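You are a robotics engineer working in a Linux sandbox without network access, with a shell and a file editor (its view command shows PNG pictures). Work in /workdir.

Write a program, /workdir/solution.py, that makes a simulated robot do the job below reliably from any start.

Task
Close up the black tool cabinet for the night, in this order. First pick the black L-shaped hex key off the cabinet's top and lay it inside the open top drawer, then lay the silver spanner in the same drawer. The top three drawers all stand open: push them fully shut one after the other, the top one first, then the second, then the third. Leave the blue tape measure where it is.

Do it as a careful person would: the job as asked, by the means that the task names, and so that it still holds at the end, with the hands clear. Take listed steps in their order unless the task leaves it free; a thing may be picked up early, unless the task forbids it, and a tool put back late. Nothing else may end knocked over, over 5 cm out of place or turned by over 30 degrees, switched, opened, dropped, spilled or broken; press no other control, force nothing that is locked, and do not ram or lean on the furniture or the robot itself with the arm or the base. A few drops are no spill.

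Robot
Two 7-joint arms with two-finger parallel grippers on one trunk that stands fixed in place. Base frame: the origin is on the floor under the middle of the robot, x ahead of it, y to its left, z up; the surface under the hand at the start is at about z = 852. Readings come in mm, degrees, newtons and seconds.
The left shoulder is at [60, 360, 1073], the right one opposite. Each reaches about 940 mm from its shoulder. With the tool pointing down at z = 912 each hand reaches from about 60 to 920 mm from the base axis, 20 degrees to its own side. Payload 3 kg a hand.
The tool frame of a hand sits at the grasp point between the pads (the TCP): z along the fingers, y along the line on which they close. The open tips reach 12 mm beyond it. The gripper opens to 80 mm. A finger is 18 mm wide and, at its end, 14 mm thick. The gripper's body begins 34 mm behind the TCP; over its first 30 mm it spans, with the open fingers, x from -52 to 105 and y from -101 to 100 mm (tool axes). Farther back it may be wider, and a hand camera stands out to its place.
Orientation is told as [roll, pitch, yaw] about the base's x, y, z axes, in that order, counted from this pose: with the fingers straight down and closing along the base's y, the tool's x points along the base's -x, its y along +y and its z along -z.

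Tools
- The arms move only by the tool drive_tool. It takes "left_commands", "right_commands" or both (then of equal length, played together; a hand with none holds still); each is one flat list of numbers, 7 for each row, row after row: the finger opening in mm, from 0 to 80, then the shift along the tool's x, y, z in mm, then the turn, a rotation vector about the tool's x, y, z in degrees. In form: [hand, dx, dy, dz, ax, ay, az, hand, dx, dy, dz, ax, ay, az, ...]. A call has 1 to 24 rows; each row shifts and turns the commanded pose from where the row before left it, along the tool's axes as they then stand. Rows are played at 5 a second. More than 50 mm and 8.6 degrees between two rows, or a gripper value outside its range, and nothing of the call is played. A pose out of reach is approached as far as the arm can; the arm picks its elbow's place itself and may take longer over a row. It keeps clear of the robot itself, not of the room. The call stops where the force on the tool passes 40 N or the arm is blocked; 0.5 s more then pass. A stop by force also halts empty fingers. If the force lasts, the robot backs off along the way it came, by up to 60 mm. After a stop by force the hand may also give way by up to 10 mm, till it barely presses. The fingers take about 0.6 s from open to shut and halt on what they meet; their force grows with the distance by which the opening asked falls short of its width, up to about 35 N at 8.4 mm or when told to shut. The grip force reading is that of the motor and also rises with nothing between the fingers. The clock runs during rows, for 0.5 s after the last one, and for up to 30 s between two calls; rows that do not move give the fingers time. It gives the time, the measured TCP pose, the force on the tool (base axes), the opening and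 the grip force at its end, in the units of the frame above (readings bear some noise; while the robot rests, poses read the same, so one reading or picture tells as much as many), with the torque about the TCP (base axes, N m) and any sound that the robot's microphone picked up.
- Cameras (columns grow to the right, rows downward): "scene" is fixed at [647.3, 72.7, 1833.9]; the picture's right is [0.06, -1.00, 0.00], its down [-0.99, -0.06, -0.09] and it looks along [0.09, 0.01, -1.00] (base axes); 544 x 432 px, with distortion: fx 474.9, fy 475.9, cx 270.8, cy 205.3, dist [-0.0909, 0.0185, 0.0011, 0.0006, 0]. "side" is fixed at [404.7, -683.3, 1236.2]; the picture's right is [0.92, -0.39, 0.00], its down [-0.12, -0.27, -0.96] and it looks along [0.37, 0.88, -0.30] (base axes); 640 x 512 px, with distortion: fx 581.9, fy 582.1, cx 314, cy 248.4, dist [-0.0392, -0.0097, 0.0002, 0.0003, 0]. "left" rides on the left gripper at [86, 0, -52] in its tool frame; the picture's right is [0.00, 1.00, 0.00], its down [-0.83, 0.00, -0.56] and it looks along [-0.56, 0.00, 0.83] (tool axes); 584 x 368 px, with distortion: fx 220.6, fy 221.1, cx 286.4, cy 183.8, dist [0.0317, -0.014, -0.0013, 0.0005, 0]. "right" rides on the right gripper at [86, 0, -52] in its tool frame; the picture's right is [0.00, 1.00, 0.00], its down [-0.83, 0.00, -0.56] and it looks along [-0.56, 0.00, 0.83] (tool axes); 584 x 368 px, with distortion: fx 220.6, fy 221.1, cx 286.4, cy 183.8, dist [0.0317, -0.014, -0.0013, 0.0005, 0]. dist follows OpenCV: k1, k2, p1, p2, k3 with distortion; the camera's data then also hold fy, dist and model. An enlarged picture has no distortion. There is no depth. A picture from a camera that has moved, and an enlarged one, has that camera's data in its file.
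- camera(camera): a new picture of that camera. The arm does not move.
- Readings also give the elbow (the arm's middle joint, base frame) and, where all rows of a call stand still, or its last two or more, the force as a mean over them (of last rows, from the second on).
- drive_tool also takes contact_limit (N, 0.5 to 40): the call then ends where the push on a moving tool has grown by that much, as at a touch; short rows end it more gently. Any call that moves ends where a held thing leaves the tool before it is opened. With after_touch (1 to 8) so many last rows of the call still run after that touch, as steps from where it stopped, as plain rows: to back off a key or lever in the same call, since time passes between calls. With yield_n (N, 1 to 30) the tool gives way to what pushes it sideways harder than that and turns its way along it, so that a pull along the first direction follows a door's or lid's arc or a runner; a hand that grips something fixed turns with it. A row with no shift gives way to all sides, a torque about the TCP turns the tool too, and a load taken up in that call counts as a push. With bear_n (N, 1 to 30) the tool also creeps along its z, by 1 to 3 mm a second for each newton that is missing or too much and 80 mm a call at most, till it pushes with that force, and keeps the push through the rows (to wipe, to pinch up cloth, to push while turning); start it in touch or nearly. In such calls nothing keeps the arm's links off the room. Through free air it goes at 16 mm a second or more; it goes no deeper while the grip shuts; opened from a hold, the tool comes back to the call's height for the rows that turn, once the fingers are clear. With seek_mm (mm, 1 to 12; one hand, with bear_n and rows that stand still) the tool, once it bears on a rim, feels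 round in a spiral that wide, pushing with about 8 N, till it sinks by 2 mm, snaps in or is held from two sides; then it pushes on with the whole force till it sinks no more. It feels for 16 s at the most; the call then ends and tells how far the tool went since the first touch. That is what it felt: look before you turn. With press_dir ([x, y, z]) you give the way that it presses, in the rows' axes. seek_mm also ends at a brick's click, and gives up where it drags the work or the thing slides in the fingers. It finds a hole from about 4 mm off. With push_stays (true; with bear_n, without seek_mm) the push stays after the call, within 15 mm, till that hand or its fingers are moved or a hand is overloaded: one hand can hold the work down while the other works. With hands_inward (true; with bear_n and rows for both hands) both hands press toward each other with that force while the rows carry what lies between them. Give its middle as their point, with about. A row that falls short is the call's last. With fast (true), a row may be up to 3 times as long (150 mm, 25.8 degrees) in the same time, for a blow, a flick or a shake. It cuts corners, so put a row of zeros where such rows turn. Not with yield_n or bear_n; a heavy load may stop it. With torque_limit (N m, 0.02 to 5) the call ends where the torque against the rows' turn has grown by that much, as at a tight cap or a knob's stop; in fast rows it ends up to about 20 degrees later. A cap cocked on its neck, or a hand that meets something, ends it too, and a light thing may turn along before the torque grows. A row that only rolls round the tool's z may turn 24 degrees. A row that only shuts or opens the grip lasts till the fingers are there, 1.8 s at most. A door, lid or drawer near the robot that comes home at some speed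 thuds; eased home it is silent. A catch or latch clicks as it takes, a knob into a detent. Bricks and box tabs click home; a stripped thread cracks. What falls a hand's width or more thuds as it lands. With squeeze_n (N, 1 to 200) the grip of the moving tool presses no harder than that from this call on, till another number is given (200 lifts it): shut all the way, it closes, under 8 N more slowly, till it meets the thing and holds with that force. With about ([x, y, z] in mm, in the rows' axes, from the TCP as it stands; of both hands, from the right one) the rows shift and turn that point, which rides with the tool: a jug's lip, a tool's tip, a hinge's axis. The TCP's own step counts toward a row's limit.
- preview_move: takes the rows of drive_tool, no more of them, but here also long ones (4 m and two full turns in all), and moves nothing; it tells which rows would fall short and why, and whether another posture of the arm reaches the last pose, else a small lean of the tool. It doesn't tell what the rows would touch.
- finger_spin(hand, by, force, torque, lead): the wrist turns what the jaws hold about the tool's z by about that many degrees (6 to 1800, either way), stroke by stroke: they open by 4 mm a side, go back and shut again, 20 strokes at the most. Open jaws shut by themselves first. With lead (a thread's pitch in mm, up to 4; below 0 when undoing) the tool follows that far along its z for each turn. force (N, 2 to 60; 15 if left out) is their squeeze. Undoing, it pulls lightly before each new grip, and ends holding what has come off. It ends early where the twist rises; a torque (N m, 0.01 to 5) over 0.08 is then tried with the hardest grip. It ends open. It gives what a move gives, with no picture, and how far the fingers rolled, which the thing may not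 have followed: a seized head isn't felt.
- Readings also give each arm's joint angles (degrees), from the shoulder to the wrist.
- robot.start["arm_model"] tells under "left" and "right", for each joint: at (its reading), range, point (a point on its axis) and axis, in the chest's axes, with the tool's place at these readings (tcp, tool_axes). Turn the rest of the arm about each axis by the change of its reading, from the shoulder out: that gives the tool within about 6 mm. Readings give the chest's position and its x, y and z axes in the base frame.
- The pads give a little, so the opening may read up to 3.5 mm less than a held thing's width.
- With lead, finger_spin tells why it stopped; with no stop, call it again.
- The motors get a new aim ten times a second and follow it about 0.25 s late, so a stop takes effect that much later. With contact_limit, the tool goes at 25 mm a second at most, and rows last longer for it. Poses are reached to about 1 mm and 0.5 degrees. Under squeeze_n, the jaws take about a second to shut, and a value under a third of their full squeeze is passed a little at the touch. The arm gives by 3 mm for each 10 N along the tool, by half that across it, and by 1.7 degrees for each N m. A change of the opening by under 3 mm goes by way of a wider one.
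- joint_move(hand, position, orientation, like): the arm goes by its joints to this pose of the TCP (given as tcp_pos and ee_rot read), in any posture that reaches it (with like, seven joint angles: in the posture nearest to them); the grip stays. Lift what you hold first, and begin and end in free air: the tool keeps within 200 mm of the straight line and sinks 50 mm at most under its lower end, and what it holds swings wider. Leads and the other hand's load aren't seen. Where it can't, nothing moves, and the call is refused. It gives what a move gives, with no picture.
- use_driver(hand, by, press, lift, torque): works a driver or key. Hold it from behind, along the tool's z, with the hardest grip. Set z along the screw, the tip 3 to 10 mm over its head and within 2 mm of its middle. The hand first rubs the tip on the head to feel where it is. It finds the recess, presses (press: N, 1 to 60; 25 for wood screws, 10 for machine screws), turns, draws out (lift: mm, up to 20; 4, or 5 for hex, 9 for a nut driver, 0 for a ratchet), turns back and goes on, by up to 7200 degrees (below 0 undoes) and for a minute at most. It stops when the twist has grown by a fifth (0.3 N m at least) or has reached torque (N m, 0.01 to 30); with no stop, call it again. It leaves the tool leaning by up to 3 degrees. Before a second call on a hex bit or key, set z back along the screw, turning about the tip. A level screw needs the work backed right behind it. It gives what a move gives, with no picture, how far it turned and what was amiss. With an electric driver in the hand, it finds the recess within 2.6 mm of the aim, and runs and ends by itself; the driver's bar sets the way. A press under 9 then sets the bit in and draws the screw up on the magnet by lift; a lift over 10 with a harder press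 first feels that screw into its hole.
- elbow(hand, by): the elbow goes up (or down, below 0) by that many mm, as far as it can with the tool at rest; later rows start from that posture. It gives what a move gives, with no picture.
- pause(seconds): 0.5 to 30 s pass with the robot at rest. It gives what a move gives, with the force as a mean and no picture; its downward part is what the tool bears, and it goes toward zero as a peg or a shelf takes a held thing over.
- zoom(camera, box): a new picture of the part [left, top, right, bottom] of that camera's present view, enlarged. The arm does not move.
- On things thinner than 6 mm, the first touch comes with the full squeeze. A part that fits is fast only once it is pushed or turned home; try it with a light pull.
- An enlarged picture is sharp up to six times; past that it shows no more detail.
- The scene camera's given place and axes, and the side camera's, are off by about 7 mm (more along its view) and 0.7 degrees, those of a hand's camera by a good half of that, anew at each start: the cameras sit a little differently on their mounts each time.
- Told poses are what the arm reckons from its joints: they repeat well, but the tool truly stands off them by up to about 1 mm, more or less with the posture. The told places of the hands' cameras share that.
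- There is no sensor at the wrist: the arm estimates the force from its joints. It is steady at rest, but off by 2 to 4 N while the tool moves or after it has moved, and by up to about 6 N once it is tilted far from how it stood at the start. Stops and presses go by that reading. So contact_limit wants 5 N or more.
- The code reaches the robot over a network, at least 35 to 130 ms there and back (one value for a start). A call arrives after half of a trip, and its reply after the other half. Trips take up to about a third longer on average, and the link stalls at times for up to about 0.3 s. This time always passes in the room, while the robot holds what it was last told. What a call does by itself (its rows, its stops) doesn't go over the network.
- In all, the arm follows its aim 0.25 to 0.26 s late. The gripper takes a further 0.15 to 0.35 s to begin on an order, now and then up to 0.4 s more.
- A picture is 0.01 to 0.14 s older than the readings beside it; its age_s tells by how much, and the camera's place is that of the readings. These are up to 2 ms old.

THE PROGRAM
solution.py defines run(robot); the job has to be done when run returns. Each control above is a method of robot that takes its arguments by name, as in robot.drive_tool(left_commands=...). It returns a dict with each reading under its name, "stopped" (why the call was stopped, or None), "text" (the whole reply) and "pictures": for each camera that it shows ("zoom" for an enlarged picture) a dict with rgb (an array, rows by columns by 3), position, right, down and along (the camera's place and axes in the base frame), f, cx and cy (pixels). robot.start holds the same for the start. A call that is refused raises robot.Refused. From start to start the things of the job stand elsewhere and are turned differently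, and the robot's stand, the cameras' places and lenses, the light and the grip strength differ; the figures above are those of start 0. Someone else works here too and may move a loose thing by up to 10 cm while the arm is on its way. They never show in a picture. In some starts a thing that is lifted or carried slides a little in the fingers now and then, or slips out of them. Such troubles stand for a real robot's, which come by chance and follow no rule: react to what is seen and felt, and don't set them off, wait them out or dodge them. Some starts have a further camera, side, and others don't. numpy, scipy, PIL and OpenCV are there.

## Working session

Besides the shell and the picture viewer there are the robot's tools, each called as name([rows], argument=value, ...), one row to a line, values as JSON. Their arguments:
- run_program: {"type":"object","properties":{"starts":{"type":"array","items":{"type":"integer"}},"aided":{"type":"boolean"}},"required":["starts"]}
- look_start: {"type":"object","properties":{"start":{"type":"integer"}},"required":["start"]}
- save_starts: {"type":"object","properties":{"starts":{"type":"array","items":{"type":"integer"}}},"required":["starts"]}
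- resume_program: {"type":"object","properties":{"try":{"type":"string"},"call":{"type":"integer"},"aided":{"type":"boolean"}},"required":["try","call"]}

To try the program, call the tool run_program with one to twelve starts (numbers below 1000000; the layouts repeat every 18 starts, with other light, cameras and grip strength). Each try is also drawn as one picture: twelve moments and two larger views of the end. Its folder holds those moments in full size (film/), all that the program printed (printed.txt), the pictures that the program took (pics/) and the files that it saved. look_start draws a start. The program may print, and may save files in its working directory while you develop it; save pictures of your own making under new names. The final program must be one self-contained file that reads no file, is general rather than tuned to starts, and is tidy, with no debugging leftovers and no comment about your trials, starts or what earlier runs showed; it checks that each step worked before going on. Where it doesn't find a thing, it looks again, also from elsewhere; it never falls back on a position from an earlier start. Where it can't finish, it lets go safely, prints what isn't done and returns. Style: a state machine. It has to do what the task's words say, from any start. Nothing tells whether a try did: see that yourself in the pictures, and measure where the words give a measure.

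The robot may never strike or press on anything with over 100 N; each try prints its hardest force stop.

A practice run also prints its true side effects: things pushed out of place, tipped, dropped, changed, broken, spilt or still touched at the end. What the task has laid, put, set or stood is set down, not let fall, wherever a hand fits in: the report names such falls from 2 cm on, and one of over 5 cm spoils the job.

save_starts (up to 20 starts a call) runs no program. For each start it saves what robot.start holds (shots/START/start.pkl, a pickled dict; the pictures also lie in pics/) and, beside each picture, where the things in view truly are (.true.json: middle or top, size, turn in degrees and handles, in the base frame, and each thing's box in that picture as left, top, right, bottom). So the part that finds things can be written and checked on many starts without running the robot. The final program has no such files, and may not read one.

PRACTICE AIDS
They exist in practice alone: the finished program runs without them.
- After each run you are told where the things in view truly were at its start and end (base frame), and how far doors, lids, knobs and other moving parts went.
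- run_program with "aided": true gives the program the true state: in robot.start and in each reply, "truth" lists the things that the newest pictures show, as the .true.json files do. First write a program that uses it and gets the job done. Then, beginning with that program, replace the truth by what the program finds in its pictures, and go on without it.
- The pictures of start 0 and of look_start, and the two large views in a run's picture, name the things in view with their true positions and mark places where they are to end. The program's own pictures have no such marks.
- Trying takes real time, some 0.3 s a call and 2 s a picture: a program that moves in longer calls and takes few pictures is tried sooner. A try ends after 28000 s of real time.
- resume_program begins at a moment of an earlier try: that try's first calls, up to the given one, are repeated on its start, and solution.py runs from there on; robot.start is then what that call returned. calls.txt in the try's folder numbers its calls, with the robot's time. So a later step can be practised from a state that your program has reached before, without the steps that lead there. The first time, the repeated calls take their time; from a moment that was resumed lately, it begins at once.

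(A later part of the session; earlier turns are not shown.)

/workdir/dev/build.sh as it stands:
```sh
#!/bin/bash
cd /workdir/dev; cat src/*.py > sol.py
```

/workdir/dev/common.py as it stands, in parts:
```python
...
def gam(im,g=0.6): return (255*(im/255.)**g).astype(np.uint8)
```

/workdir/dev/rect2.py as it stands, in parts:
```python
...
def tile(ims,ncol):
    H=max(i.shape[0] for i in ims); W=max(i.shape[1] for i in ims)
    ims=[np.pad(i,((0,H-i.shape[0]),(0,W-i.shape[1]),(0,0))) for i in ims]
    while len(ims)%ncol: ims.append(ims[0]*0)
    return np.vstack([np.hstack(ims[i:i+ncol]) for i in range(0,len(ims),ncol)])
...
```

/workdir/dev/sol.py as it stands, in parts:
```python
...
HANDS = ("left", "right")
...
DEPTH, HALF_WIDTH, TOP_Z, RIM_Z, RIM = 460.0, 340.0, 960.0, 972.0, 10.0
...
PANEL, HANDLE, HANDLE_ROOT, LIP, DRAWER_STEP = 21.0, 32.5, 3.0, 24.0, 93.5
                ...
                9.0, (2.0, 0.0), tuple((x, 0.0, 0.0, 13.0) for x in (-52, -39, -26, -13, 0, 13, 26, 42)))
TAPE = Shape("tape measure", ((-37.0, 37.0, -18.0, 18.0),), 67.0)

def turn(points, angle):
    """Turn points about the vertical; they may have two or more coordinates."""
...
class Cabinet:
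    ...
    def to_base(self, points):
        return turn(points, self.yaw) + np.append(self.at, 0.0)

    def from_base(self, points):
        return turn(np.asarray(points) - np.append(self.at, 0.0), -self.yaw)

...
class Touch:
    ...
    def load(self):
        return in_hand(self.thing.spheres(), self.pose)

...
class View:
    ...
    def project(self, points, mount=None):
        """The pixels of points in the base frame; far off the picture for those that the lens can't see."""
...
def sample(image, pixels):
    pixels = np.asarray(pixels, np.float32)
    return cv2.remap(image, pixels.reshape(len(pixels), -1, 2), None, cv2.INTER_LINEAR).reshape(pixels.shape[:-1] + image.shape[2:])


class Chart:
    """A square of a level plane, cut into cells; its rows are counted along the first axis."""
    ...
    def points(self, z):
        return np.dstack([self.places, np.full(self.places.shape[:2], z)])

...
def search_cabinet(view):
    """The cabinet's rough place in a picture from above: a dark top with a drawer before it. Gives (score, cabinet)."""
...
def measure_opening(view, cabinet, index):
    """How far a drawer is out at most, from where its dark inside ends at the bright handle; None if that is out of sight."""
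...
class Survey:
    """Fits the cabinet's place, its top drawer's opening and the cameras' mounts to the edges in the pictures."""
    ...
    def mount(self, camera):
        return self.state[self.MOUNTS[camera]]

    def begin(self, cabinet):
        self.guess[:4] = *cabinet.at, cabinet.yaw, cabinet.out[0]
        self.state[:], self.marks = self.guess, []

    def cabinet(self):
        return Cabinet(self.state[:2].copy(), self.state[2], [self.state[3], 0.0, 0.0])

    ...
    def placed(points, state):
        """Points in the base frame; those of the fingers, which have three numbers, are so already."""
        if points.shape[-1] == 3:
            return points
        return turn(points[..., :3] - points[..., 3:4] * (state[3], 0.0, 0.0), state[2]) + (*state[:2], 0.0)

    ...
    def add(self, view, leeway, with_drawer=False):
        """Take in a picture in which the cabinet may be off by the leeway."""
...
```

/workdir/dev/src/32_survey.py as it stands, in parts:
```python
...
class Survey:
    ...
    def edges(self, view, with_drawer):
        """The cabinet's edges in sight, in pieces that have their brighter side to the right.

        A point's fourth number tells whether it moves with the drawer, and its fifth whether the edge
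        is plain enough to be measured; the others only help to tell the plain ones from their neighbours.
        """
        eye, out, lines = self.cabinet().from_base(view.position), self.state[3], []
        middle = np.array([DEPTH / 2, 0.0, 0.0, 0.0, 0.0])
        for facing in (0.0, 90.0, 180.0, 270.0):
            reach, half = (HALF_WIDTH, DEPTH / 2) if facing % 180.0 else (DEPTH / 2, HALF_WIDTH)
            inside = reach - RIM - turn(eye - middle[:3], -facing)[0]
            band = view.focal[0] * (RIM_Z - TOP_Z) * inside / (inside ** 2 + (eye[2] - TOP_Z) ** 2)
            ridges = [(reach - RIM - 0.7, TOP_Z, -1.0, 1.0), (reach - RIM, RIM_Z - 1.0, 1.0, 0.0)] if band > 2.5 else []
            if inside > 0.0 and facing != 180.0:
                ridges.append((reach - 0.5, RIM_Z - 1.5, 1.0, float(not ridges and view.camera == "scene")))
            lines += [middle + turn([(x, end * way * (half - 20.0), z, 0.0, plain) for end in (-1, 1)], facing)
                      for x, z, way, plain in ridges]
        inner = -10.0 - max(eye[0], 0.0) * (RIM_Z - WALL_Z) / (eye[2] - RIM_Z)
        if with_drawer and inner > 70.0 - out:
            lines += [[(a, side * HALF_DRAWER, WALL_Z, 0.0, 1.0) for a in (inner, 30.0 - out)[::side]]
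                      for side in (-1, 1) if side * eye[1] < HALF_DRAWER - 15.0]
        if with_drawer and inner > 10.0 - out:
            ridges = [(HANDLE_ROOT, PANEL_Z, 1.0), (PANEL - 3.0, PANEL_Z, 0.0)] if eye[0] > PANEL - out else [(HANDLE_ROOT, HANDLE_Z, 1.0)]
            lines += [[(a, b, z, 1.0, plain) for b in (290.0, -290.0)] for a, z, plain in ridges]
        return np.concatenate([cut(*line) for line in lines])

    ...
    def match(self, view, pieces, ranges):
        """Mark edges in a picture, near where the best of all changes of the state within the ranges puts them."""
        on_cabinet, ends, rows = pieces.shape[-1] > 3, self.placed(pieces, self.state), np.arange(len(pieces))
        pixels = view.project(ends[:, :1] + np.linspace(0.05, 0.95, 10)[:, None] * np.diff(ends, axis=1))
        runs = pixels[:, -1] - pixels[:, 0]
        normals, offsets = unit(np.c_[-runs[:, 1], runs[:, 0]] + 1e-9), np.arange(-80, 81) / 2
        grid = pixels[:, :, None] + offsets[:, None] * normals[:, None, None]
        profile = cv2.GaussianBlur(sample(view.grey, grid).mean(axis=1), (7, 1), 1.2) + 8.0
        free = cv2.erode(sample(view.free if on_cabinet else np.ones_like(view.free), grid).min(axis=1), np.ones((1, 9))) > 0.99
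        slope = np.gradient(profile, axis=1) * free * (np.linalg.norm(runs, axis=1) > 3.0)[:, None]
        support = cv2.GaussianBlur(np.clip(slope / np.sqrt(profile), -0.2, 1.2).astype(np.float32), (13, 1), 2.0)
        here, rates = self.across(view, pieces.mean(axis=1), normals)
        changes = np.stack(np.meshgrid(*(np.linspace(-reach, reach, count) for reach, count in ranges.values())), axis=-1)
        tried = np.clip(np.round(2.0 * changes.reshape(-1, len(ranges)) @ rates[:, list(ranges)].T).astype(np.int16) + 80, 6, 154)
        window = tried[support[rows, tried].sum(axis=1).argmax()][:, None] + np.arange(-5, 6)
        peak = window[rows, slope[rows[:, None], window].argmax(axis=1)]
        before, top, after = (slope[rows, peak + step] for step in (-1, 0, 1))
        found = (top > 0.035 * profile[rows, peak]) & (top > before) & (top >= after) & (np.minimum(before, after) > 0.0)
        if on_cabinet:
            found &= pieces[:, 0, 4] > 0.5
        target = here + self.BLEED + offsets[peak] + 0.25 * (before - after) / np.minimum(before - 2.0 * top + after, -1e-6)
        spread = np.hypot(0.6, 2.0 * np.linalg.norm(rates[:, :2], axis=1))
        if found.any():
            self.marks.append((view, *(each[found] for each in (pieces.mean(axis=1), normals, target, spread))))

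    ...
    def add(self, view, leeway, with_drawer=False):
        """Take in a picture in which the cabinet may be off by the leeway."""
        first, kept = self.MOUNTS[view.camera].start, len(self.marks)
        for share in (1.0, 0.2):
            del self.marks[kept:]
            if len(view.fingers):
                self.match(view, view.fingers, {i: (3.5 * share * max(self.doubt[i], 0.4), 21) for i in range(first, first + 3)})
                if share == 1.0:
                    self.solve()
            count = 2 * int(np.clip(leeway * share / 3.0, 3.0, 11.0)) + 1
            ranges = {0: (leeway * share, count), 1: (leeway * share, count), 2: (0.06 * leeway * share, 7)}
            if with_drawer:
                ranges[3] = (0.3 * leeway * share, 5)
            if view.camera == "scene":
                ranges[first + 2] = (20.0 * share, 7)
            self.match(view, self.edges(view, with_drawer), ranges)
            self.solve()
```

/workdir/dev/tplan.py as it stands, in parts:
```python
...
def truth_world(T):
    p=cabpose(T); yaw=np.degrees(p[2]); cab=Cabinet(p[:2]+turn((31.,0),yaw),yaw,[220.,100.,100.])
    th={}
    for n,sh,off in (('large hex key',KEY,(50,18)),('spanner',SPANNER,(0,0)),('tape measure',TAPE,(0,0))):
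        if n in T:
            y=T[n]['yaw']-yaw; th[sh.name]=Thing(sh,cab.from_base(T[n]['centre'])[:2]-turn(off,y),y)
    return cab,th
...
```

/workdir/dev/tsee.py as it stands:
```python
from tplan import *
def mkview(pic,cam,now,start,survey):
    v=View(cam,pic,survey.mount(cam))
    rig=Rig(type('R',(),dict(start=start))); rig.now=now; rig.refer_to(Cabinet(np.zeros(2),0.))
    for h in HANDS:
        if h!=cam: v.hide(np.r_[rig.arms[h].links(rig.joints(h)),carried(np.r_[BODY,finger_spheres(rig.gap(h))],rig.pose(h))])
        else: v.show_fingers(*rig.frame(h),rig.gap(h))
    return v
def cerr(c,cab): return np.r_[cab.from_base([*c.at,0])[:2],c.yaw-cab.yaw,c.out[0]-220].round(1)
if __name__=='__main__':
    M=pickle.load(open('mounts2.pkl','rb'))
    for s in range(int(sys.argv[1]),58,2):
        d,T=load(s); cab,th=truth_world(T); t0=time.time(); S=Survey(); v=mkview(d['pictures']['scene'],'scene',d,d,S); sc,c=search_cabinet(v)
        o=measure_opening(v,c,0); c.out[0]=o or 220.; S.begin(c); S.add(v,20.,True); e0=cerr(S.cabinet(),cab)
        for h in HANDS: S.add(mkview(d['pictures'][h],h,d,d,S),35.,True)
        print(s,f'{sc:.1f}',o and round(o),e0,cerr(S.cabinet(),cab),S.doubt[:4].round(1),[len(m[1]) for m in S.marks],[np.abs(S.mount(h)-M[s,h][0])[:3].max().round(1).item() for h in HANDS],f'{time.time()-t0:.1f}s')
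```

View /workdir/dev/m1.png

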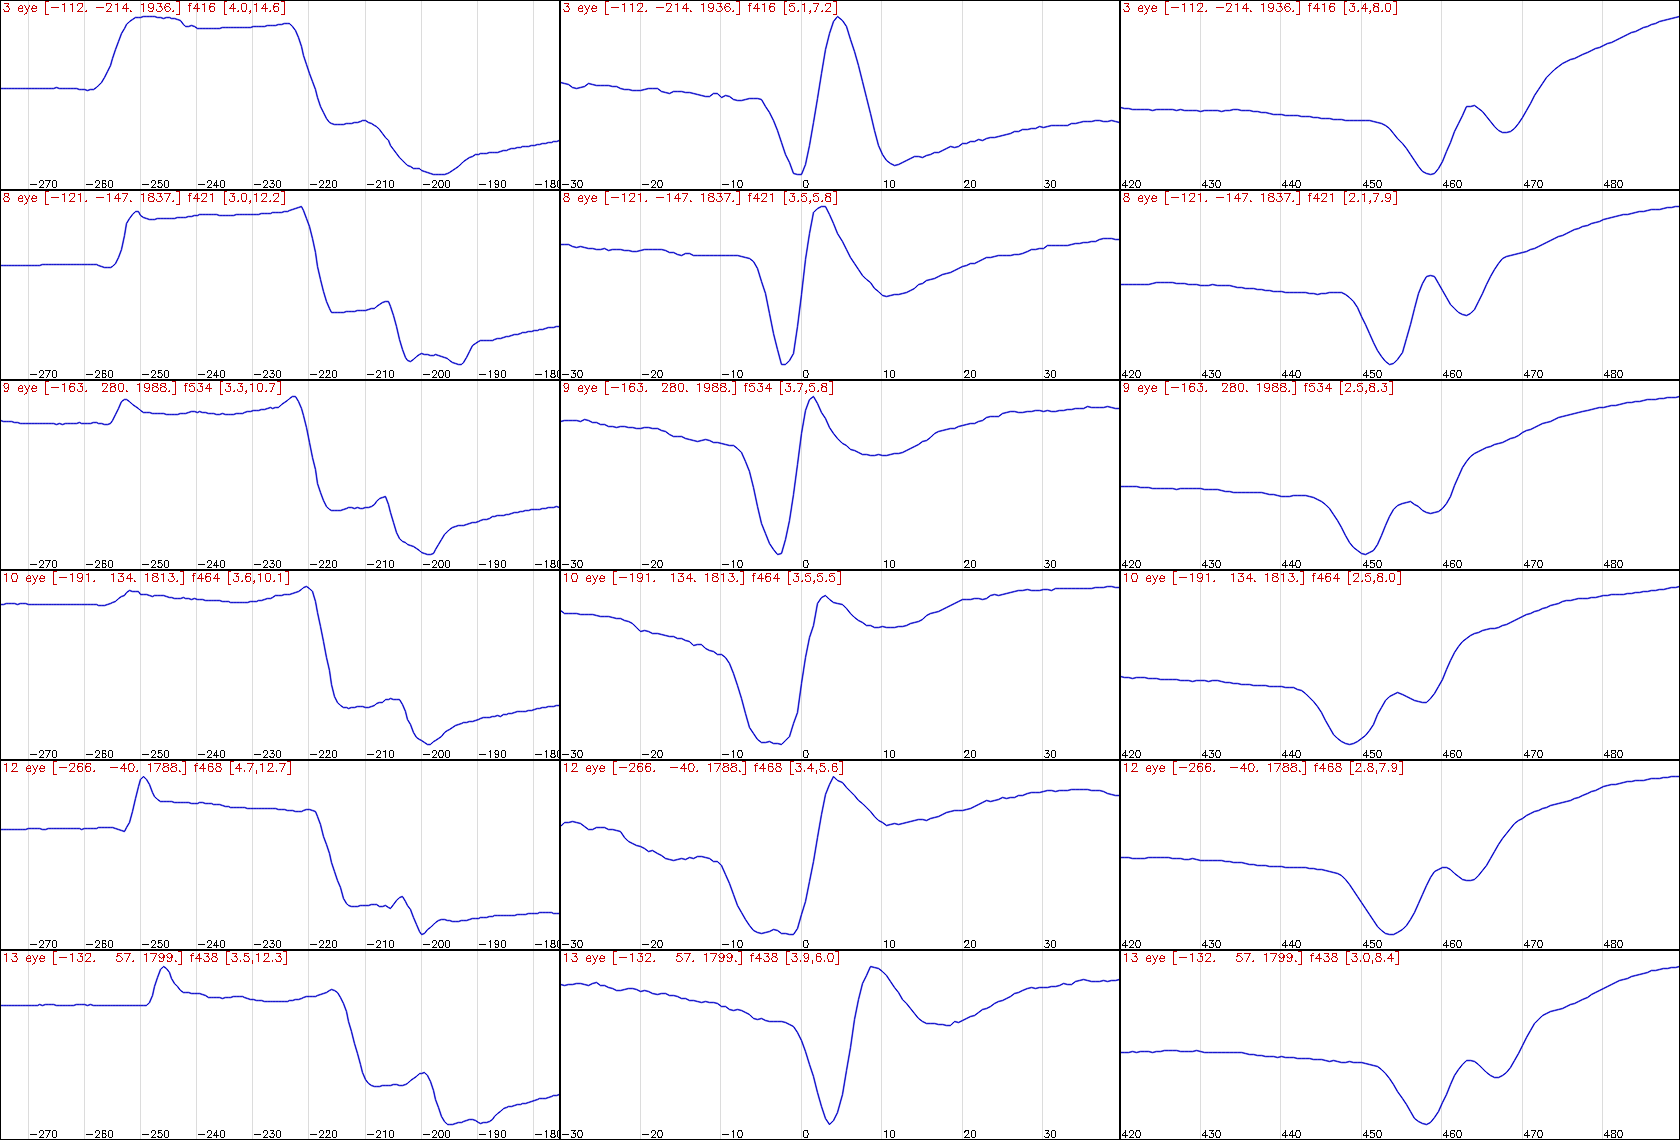

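```bash
cd /workdir/dev; python3 - <<'E'
import re
p='src/32_survey.py'; s=open(p).read()
old=s[s.index("            ridges = [(reach - RIM - 0.7"):s.index("            lines += [middle + turn(")]
new='''            from_afar = view.camera == "scene"
            ridges = [(reach - RIM - 0.7, TOP_Z, -1.0, 1.0)] if band > 2.5 else []
            if band > 2.5 or (from_afar and band > 0.5):
                ridges.append((reach - RIM, RIM_Z - 1.0, 1.0, 0.0))
            if facing != 180.0 and inside > 0.0:
                ridges.append((reach - 0.5, RIM_Z - 1.5, 1.0, float(from_afar and band <= 2.5)))
            if facing == 180.0 and from_afar and inside < -50.0:
                ridges.append((reach - 0.5, RIM_Z - 1.5, -1.0, 1.0))
'''
s=s.replace(old,new)
s=s.replace("spread = np.hypot(0.6, 2.0 * np.linalg.norm(rates[:, :2], axis=1))","spread = np.hypot(0.6, (7.0 if view.camera == \"scene\" else 2.0) * np.linalg.norm(rates[:, :2], axis=1))")
open(p,'w').write(s)
E
./build.sh; (python3 tsee.py 0 > /tmp/o0.txt &  python3 tsee.py 1 > /tmp/o1.txt; wait); sort -n /tmp/o0.txt /tmp/o1.txt | cut -c1-110
```

```text
0 4.2 228 [10.3  3.  -0.2  1. ] [ 1.2  0.2 -0.1  2.5] [2.6 1.8 0.1 2. ] [45, 25, 31, 23, 26] [0.2, 0.3] 2.5s
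1 4.3 207 [-2.1  8.  -0.5 -2.4] [-0.3  0.  -0.2  0.5] [2.2 0.9 0.2 2.1] [39, 26, 24, 26, 35] [0.3, 0.3] 2.5s
2 5.0 223 [-6.3 -1.6 -0.2  4.7] [ 1.  -0.6 -0.1  1.6] [2.6 1.1 0.2 2.1] [66, 26, 32, 20, 42] [0.2, 0.2] 2.0s
3 5.9 237 [ 18.7 -12.2   0.2  21.9] [19.7 -0.3  0.1 20.9] [5.4 1.7 0.2 5.3] [48, 26, 2, 26, 30] [0.3, 0.2] 2.3
4 3.6 241 [14.2 -1.1  0.5 17.3] [ 1.4 -2.1  0.1 33.9] [4.  1.4 0.2 3.3] [27, 24, 26, 36] [0.2, 0.2] 2.7s
5 4.8 230 [-4.3  3.3 -0.8  2.5] [-2.5 -2.3 -0.2 -1.4] [2.3 1.8 0.2 2. ] [48, 20, 10, 25, 28] [0.3, 0.3] 2.2s
6 5.6 216 [ 2.2  0.3 -0.6  1.9] [ 1.   1.4 -0.1  1. ] [2.4 1.7 0.2 1.8] [69, 20, 33, 19, 19] [0.2, 0.7] 2.4s
7 5.0 229 [-1.7 -8.1  0.1  1.2] [-0.6 -1.7  0.1 -0.1] [2.6 1.8 0.2 2.2] [54, 23, 19, 22, 31] [0.4, 0.2] 2.4s
8 5.4 231 [-1.8  1.5 -0.1  1.8] [ 0.4 -1.9 -0.1  1.4] [2.6 1.7 0.2 1.9] [61, 26, 28, 24, 22] [0.2, 0.3] 2.7s
9 6.1 228 [-1.6  4.  -0.4  1.6] [ 1.4 -1.2 -0.   2.1] [2.6 1.3 0.2 2.2] [64, 26, 2, 26, 44] [0.4, 0.3] 2.6s
10 5.7 218 [ 1.2 16.5  0.7  1.8] [-0.3 -0.7  0.1 -0.1] [2.6 1.5 0.2 2.3] [62, 26, 17, 23, 44] [0.2, 0.2] 2.4s
11 3.7 220 [ 5.3  7.5  0.2 -0.2] [-0.8 -1.1  0.   0.5] [2.3 0.9 0.2 1.9] [39, 25, 27, 26, 36] [0.2, 0.3] 2.4s
12 4.2 213 [-1.2  0.4  0.2  1.1] [-1.6 -0.7  0.1 -0.4] [2.4 1.2 0.2 2. ] [51, 23, 14, 20, 43] [0.3, 0.3] 2.6s
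13 5.1 227 [ 4.8 -1.3 -0.   0.3] [-0.3  0.6  0.2  0.1] [2.5 1.6 0.2 2. ] [56, 26, 24, 25, 8] [0.2, 0.2] 2.8s
14 4.3 208 [-2.3 -7.3  0.9 -3.8] [-3.9 -0.1  0.1 -2. ] [3.3 1.4 0.2 2.8] [44, 25, 26, 41] [0.2, 0.3] 2.6s
15 4.1 228 [18.2 -5.1 -0.1 11.8] [ 1.2 -1.  -0.2  1.6] [3.7 1.9 0.2 3.1] [29, 26, 9, 17, 31] [0.3, 0.2] 2.5s
16 5.1 225 [-0.2 10.2  0.6  1.7] [-1.1 -2.2 -0.1 -0.5] [2.3 0.9 0.1 2.1] [59, 26, 45, 26, 36] [0.3, 0.6] 2.5s
17 5.0 227 [-3.2  5.4  0.   1.5] [-0.4 -3.7  0.1  0.2] [2.6 1.6 0.2 1.8] [65, 24, 19, 24, 31] [0.6, 0.2] 2.6s
18 5.4 230 [-1.3 -0.1 -0.2  2.1] [-0.5  2.3  0.   0.1] [2.7 1.8 0.2 1.8] [66, 19, 33, 24, 30] [0.2, 0.3] 2.4s
19 4.4 208 [ -0.7  -0.6  -0.1 -12.9] [-1.5 -0.4  0.1 -0.4] [2.7 1.  0.1 2.3] [51, 26, 48, 26, 43] [0.2, 0.4] 2
20 4.7 234 [-16.1  21.7  -0.2   5.6] [-0.1 -1.2 -0.1  1.6] [2.6 1.5 0.3 2. ] [63, 24, 20, 17, 19] [0.3, 0.2] 2
21 5.7 229 [-3.3  7.3  0.   2.3] [-0.4 -0.2  0.   0.5] [2.7 1.1 0.2 2.2] [62, 26, 31, 22, 25] [0.2, 0.2] 2.7s
22 5.1 230 [-4.6 -2.   0.1  1.5] [-0.1 -0.8  0.1  1. ] [2.5 0.9 0.2 2.1] [58, 26, 29, 26, 32] [0.4, 0.2] 2.9s
23 4.3 231 [-1.5 -1.8  0.2 11. ] [-3.2 -1.9 -0.  -1.9] [2.2 1.9 0.2 2. ] [38, 21, 12, 22, 28] [0.5, 0.3] 2.6s
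24 3.6 229 [ 9.7 -0.3  0.2  3.5] [ 1.2 -0.4 -0.2  1.7] [1.7 1.7 0.2 2. ] [29, 26, 37, 21, 21] [0.2, 0.3] 2.9s
25 5.0 232 [ 9.3  3.   0.3 12. ] [5.  3.8 0.1 4.8] [3.5 1.9 0.2 2.6] [46, 18, 23, 25, 33] [0.2, 0.2] 2.6s
26 5.3 224 [1.2 0.3 0.3 1.5] [ 1.6 -2.2  0.1  2. ] [2.7 1.7 0.2 2. ] [66, 20, 30, 23, 24] [0.2, 0.3] 2.9s
27 5.5 229 [13.5  1.5  0.4  9. ] [-4.6 -1.1  0.1 -1.8] [3.  1.4 0.2 2.3] [47, 25, 31, 23, 28] [0.4, 0.5] 2.5s
28 4.9 226 [-5.2 -2.2 -0.7  2.4] [-7.2  0.3 -0.   2.7] [3.3 1.4 0.3 3.2] [51, 25, 8, 20, 25] [0.4, 0.4] 2.7s
29 3.5 215 [5.1 0.7 0.4 2.3] [ 2.2 -1.6  0.   2.9] [2.  0.9 0.1 1.7] [35, 25, 35, 26, 38] [0.1, 0.3] 2.7s
30 5.3 226 [13.5 -4.2 -0.2  0.3] [ 1.5 -2.5 -0.2  1.5] [3.1 1.9 0.3 2.5] [53, 26, 19, 27] [0.3, 0.3] 2.7s
31 5.1 227 [-0.4 -8.7 -0.4  2. ] [-1.  -1.2 -0.2  0.2] [2.3 1.3 0.2 1.9] [57, 23, 27, 26, 22] [0.4, 0.3] 2.9s
32 5.0 222 [-6.7 -2.6  0.8  0.4] [ 0.3 -2.5 -0.   1.4] [3.  1.2 0.2 2.4] [54, 26, 1, 26, 38] [8.2, 0.4] 2.5s
33 4.9 216 [ 6.7  3.7  0.1 -0.4] [ 1.  -1.  -0.  -0.2] [3.1 2.  0.2 2.7] [57, 25, 21, 33] [0.2, 0.4] 2.8s
34 4.1 211 [-6.   2.6 -0.5  1.1] [-1.5 -1.4  0.1 -0.3] [2.1 0.9 0.1 1.8] [46, 24, 42, 26, 40] [0.1, 0.5] 2.7s
35 5.3 221 [ 8.   1.4 -0.3  0.3] [-3.8 -4.3  0.  -2.6] [2.6 1.6 0.2 1.9] [58, 25, 22, 22, 32] [0.4, 0.3] 2.5s
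36 5.2 222 [ 3.   0.8 -0.2  0. ] [ 0.2 -0.3 -0.   0.6] [2.7 1.6 0.2 1.9] [60, 26, 30, 23, 24] [0.2, 0.2] 2.6s
37 4.6 236 [  2.2 -13.2   0.5  16. ] [-0.7 -1.3  0.   0. ] [3.3 1.2 0.2 2.8] [47, 26, 32, 26, 34] [0.2, 0.2] 2
38 4.2 222 [-13.   13.5   0.3  -2.8] [-3.4 -0.1  0.2 -1.6] [2.9 1.2 0.2 2.4] [33, 25, 17, 23, 40] [0.3, 0.3] 2
39 5.0 228 [11.8 -4.4  0.6  1.4] [ 3.3 -3.  -0.   1.4] [2.8 1.7 0.2 2.4] [53, 26, 3, 26, 41] [0.3, 0.7] 2.7s
40 4.8 211 [ 6.5  1.3 -1.1 -0.5] [-0.5 -0.6 -0.   0.7] [2.3 0.9 0.1 2.1] [48, 26, 34, 26, 35] [0.2, 0.3] 2.3s
41 5.9 230 [ 5.  -4.7 -0.3 11.6] [-0.5  0.1  0.1 60.1] [2.1 2.6 0.2 3.3] [43, 21, 9, 21, 22] [0.2, 0.2] 2.5s
42 3.7 221 [ 7.2 -0.6  0.1  1.3] [ 0.3  0.8 -0.   1.1] [2.4 1.8 0.2 2. ] [50, 25, 31, 20, 16] [0.2, 0.2] 2.1s
43 4.5 212 [-9.9  7.5  0.6  0.3] [-1.9 -1.4  0.1 -1.3] [2.8 1.9 0.2 2.2] [51, 24, 22, 24, 31] [0.2, 0.2] 2.1s
44 4.6 233 [25.8 -8.7  0.1 13.7] [2.7 2.3 0.1 3.2] [3.8 2.5 0.2 3.4] [32, 25, 20, 20, 27] [0.3, 0.5] 2.1s
45 5.2 221 [ 4.9  5.  -0.2  0.5] [-2.2 -1.3 -0.1 -0.4] [2.5 1.2 0.3 2. ] [50, 25, 12, 25, 32] [0.3, 0.3] 2.4s
46 4.8 224 [ 9.3  2.4 -0.1  0.3] [ 0.2 -2.  -0.2  1.1] [2.5 1.2 0.2 2.2] [53, 26, 17, 25, 28] [0.1, 0.5] 2.2s
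47 3.4 233 [20.7 -6.9  0.8 15.4] [-0.5 -0.1  0.   0.6] [3.  1.1 0.2 2.6] [22, 23, 13, 26, 43] [0.2, 0.3] 2.3s
48 4.5 229 [11.4 -4.7  0.2 -0.2] [-0.4 -2.6 -0.3  1.3] [2.6 1.1 0.2 2.2] [47, 26, 36, 17, 19] [0.8, 0.6] 2.2s
49 5.3 218 [-6.1 -3.3 -0.4  3.3] [ 0.6 -0.9 -0.1  1.2] [2.  0.8 0.2 1.9] [58, 23, 27, 22, 35] [0.3, 0.2] 2.4s
50 5.7 235 [-5.6 -4.9  0.2 15. ] [-1.7 -1.2  0.2  0.5] [2.5 0.9 0.2 2.2] [50, 26, 21, 26, 36] [0.3, 0.3] 2.3s
51 4.3 226 [ 12.6 -11.1   0.5   0.4] [ 2.8 -0.6  0.   2.9] [2.5 1.  0.2 2.1] [55, 26, 34, 18, 32] [0.1, 0.2] 2
52 5.4 222 [-2.4  5.1  0.   2.2] [-1.4 -0.8  0.2 -0.2] [2.4 1.1 0.2 2. ] [52, 25, 16, 26, 35] [0.2, 0.2] 2.4s
53 4.6 229 [ 18.6 -27.1  -0.7  11.8] [-2.3 -3.9 -0.1 -1.5] [3.6 2.2 0.2 2.9] [48, 21, 18, 24, 31] [0.4, 0.3] 2
54 5.0 227 [ 5.5 -5.9  0.7  1.3] [ 2.4 -2.   0.1  2.3] [2.3 1.7 0.2 1.8] [55, 26, 32, 25, 37] [0.3, 0.2] 2.3s
55 5.1 228 [ 1.9 10.2 -0.8  2.5] [-0.2 -2.6 -0.4  0.7] [3.1 1.7 0.3 2.3] [52, 26, 3, 25, 34] [8.0, 0.4] 2.3s
56 4.0 232 [  2.8 -14.   -0.7   2.6] [ 3.3 -3.8 -0.3  2.4] [2.5 1.5 0.2 2.2] [49, 24, 9, 22, 45] [6.8, 0.9] 2.
57 5.6 214 [ 1.6  0.6  0.1 -0.5] [-3.5 -0.3  0.1 -2.6] [2.6 1.1 0.2 2.3] [58, 26, 24, 23, 43] [0.3, 0.2] 2.2s
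```

```bash
cd /workdir/dev; python3 - <<'E'
p='src/32_survey.py'; s=open(p).read()
s=s.replace("ranges[3] = (0.3 * leeway * share, 5)","ranges[3] = (min(leeway, 20.0) * share, 11)")
s=s.replace("ranges[first + 2] = (20.0 * share, 7)","ranges[first + 2] = (20.0 * share, 5)")
open(p,'w').write(s)
E
cat >> tsee.py <<'E'
E
sed -i 's/S.add(mkview(d\[.pictures.\]\[h\],h,d,d,S),35.,True)/S.add(mkview(d["pictures"][h],h,d,d,S),28.,True)/' tsee.py
./build.sh; (python3 tsee.py 0 > /tmp/o0.txt &  python3 tsee.py 1 > /tmp/o1.txt; wait); sort -n /tmp/o0.txt /tmp/o1.txt | sed 's/\] \[[0-9. ]*\] \[.*\]/]/'
```

```text
0 4.2 228 [10.3  3.  -0.2  1. ] [ 1.2  0.2 -0.1  2.5] 2.5s
1 4.3 207 [-2.1  8.  -0.5 -2.4] [-0.3  0.  -0.2  0.5] 2.3s
2 5.0 223 [-6.  -1.5 -0.2  3.6] [ 0.7 -0.6 -0.1  1.4] 2.4s
3 5.9 237 [ -2.6 -10.7   0.3   3.5] [ 1.4 -0.2  0.1  2.7] 2.5s
4 3.6 241 [-0.9 -8.3  0.2  4.9] [ 1.8 -2.2  0.1  2.7] 2.3s
5 4.8 230 [-4.3  3.3 -0.8  2.5] [-2.5 -2.3 -0.2 -1.3] 2.4s
6 5.6 216 [ 2.2  0.3 -0.6  1.9] [ 1.   1.4 -0.1  1. ] 2.3s
7 5.0 229 [-1.8 -8.8  0.2  1.4] [-0.5 -1.7  0.1  0. ] 2.4s
8 5.4 231 [-1.8  1.5 -0.2  1.8] [ 0.5 -1.9 -0.1  1.4] 2.5s
9 6.1 228 [-1.6  4.  -0.4  1.6] [ 1.4 -1.2 -0.   2.1] 2.3s
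10 5.7 218 [ 1.2 16.5  0.7  1.8] [-0.4 -0.7  0.1 -0.1] 2.5s
11 3.7 220 [ 5.3  7.5  0.2 -0.2] [-0.8 -1.1  0.   0.5] 2.5s
12 4.2 213 [-1.1  0.4  0.2  1.1] [-1.5 -0.7  0.1 -0.4] 2.5s
13 5.1 227 [ 4.6 -1.3 -0.  -0. ] [-0.4  0.6  0.1 -0. ] 2.3s
14 4.3 208 [0.3 2.5 0.6 0.3] [-2.4 -0.1  0.1 -0.6] 2.3s
15 4.1 228 [5.7 0.3 0.3 2.3] [ 0.7 -1.1 -0.2  1.2] 2.4s
16 5.1 225 [-0.2 10.2  0.6  1.7] [-1.  -1.9 -0.1 -0.5] 2.5s
17 5.0 227 [-3.2  5.4  0.   1.5] [-0.5 -3.6  0.1  0.2] 2.7s
18 5.4 230 [-1.4 -0.1 -0.2  2.1] [-0.7  2.2  0.   0. ] 2.5s
19 4.4 208 [-0.7 -0.3 -0.2  1.1] [-0.4 -0.5  0.   0.6] 2.5s
20 4.7 234 [-16.   21.1  -0.2   5.6] [-0.1 -1.2 -0.1  1.6] 2.5s
21 5.7 229 [-3.4  7.   0.   2.4] [-0.3 -0.2  0.   0.6] 2.4s
22 5.1 230 [-4.6 -2.   0.1  1.5] [-0.1 -0.8  0.1  1. ] 2.5s
23 4.3 231 [-1.5 -1.9  0.2  4.9] [-3.  -1.9 -0.  -1.7] 2.5s
24 3.6 229 [7.7 0.5 0.2 2.1] [ 1.2 -0.4 -0.2  1.7] 2.4s
25 5.0 232 [9.4 2.6 0.3 1.9] 2.4s
26 5.3 224 [1.3 0.3 0.3 1.6] [ 1.6 -2.2  0.1  2.1] 2.6s
27 5.5 229 [13.5  1.5  0.4  1.7] [-3.5 -1.1  0.1 -0.9] 2.6s
28 4.9 226 [-5.2 -2.2 -0.7  2.4] [-3.5  0.2 -0.  -1.9] 2.7s
29 3.5 215 [5.1 0.7 0.4 2.3] [ 2.2 -1.6  0.   3. ] 2.8s
30 5.3 226 [13.5 -4.2 -0.2  0.3] [ 1.5 -2.5 -0.2  1.5] 2.7s
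31 5.1 227 [-0.4 -8.7 -0.4  2. ] [-1.  -1.2 -0.2  0.2] 2.8s
32 5.0 222 [-6.7 -2.6  0.8  0.4] [ 0.3 -2.5 -0.   1.4] 2.9s
33 4.9 216 [ 6.7  3.7  0.1 -0.4] [ 0.9 -1.  -0.  -0. ] 2.6s
34 4.1 211 [-6.   2.6 -0.5  1.1] [-1.5 -1.4  0.1 -0.3] 2.8s
35 5.3 221 [ 8.2  1.3 -0.3  0.4] [-3.7 -4.2  0.  -2.5] 3.0s
36 5.2 222 [ 2.8  0.6 -0.2 -0.4] [ 0.  -0.3 -0.   0.4] 2.8s
37 4.6 236 [  2.2 -13.1   0.5   3.2] [ 1.1 -1.5  0.   1.6] 2.9s
38 4.2 222 [-13.   13.5   0.3  -2.8] [-3.4 -0.1  0.2 -1.6] 2.5s
39 5.0 228 [11.6 -4.4  0.6  1.3] [ 3.1 -3.  -0.   1.3] 2.6s
40 4.8 211 [ 6.5  1.3 -1.1 -0.5] [-0.5 -0.6 -0.   0.7] 2.7s
41 5.9 230 [ 5.  -4.7 -0.3 11.6] [-0.5  0.1  0.1 60.2] 2.4s
42 3.7 221 [ 7.2 -0.6  0.1  1.4] [ 0.3  0.8 -0.   1.2] 2.7s
43 4.5 212 [-9.9  7.6  0.6  0.3] [-2.  -1.3  0.1 -1.3] 2.6s
44 4.6 233 [12.1 -1.5  0.3  2.8] 2.6s
45 5.2 221 [ 4.9  4.5 -0.2  0.3] [-2.3 -1.3 -0.1 -0.6] 2.8s
46 4.8 224 [ 9.3  2.4 -0.1  0.3] [ 0.  -1.6 -0.2  0.9] 2.6s
47 3.4 233 [ 4.6 -7.3  0.5  0.8] [-0.7 -0.2  0.   0.4] 2.7s
48 4.5 229 [11.4 -4.7  0.2 -0.2] [-0.5 -2.6 -0.3  1.2] 2.4s
49 5.3 218 [-5.9 -2.9 -0.4  3.1] [ 0.6 -0.9 -0.1  1.2] 2.5s
50 5.7 235 [-5.5 -4.8  0.2  2.8] [-0.8 -1.1  0.1  0.9] 3.0s
51 4.3 226 [ 12.8 -11.3   0.5   0.5] [ 2.7 -0.6  0.   2.9] 2.7s
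52 5.4 222 [-2.5  5.1  0.   2.2] [-1.4 -0.8  0.2 -0.3] 2.7s
53 4.6 229 [  6.  -19.7  -0.6   0.6] [-2.4 -4.2 -0.1 -1.7] 2.9s
54 5.0 227 [ 5.5 -5.9  0.7  1.3] [ 2.4 -2.   0.1  2.3] 2.7s
55 5.1 228 [ 1.9 10.2 -0.8  2.5] [-0.2 -2.6 -0.4  0.7] 2.6s
56 4.0 232 [  2.9 -14.   -0.7   2.6] [ 3.3 -3.8 -0.3  2.4] 2.8s
57 5.6 214 [ 1.6  0.6  0.1 -0.5] [-3.5 -0.3  0.1 -2.6] 2.9s
```

```bash
cd /workdir/dev; cat > tdbg.py <<'E'
from tsee import *
from rect2 import tile
def drawmarks(S,view,k=2):
    im=cv2.resize(gam(view.rgb,.5)[:,:,::-1],None,fx=k,fy=k,interpolation=cv2.INTER_CUBIC)
    for v,pts,nrm,tg,sp in S.marks:
        if v is not view: continue
        uv=view.project(S.placed(pts,S.state)); r=tg-(uv*nrm).sum(1); q=uv+nrm*r[:,None]
        for a,b in zip(uv,q):
            cv2.circle(im,tuple(np.round((a+.5)*k-.5).astype(int)),2,(0,0,255),-1); cv2.circle(im,tuple(np.round((b+.5)*k-.5).astype(int)),1,(0,255,0),-1)
    return im
if __name__=='__main__':
  ims=[]
  for s in map(int,sys.argv[1:]):
    d,T=load(s); cab,th=truth_world(T); S=Survey(); p=d['pictures']['scene']; v=mkview(p,'scene',d,d,S); sc,c=search_cabinet(v)
    o=measure_opening(v,c,0); c.out[0]=o or 220.; S.begin(c); S.add(v,20.,True); ims.append(drawmarks(S,v,1.5))
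    print(s,cerr(c,cab),cerr(S.cabinet(),cab),S.mount('scene').round(1),cab.from_base(v.position).round())
    for h in HANDS:
        v=mkview(d['pictures'][h],h,d,d,S); S.add(v,28.,True); ims.append(drawmarks(S,v,1.5)); print(cerr(S.cabinet(),cab),cab.from_base(v.position).round())
  cv2.imwrite('m1.png',tile(ims,2))
E
python3 tdbg.py 41
```

```text
41 [ 2.8 -7.7  0.  10. ] [ 5.  -4.7 -0.3 11.6] [ 0.   0.1  1.5 -0.1 -0.   0. ] [ -64.  301. 1810.]
[ 3.3 -1.3 -0.1 64.2] [-476.  146. 1200.]
[-0.5  0.1  0.1 60.2] [-162. -178. 1212.]
```

View /workdir/dev/m1.png

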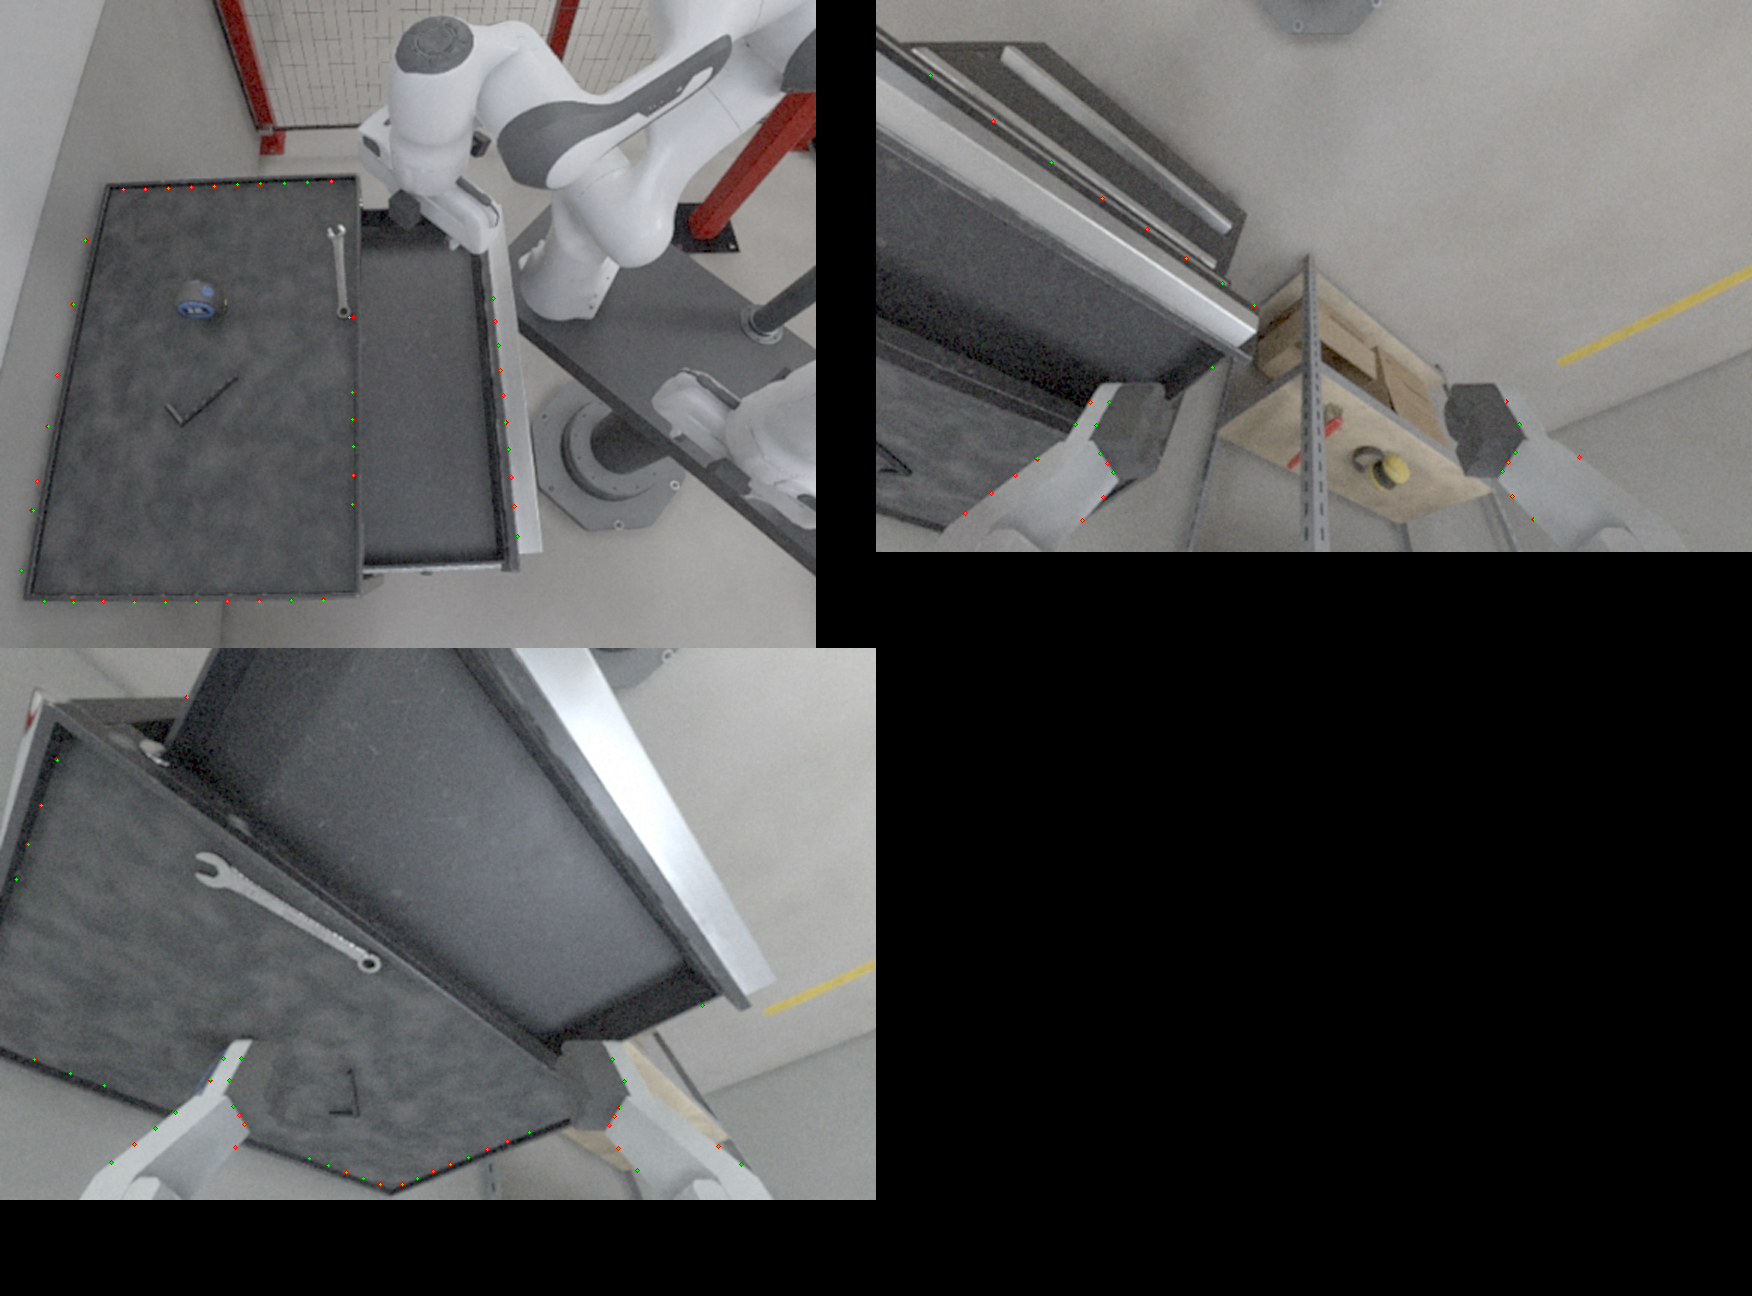

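```bash
cd /workdir/dev; python3 - <<'E'
p='src/32_survey.py'; s=open(p).read()
s=s.replace("if with_drawer and inner > 10.0 - out:","if with_drawer and inner > 10.0 - out and (view.camera == \"scene\" or eye[0] > PANEL - out):")
s=s.replace("inside < -50.0","inside < -90.0")
open(p,'w').write(s)
E
./build.sh
cat > tpatch.py <<'E'
from tsee import *
from rect2 import tile
P=pickle.load(open('../runs/003_start0/pics.pkl','rb')); d,T0=load(0); S=Survey(); ims=[]
for i,n in ((1,'hex key'),(2,'hex key'),(6,'hex key'),(7,'hex key'),(8,'hex key'),(10,'hex key'),(21,'hex key'),(1,'spanner'),(11,'spanner'),(12,'spanner'),(16,'spanner'),(17,'spanner'),(20,'spanner'),(21,'spanner'),(2,'tape measure'),(6,'tape measure')):
    e=P[i]; cab,th=truth_world(T0); _,th=truth_world({**e['T'],**{k:v for k,v in T0.items() if 'drawer' in k}}); t=th[n]
    z=e['T'][{'hex key':'large hex key'}.get(n,n)]['centre'][2]
    v=mkview(e['pic'],e['cam'],e['now'],d,S); ch=Chart(t.middle,110,.6)
    im=gam(sample(v.rgb,v.project(cab.to_base(ch.points(z)))),.5)[:,:,::-1].copy()
    cv2.putText(im,f"{i} {e['tag']} {e['pic']['rgb'].shape[:2]}",(3,12),0,.45,(0,255,255)); ims.append(im)
cv2.imwrite('m1.png',tile(ims,4))
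E
python3 tpatch.py
```

```text
(no output)
```

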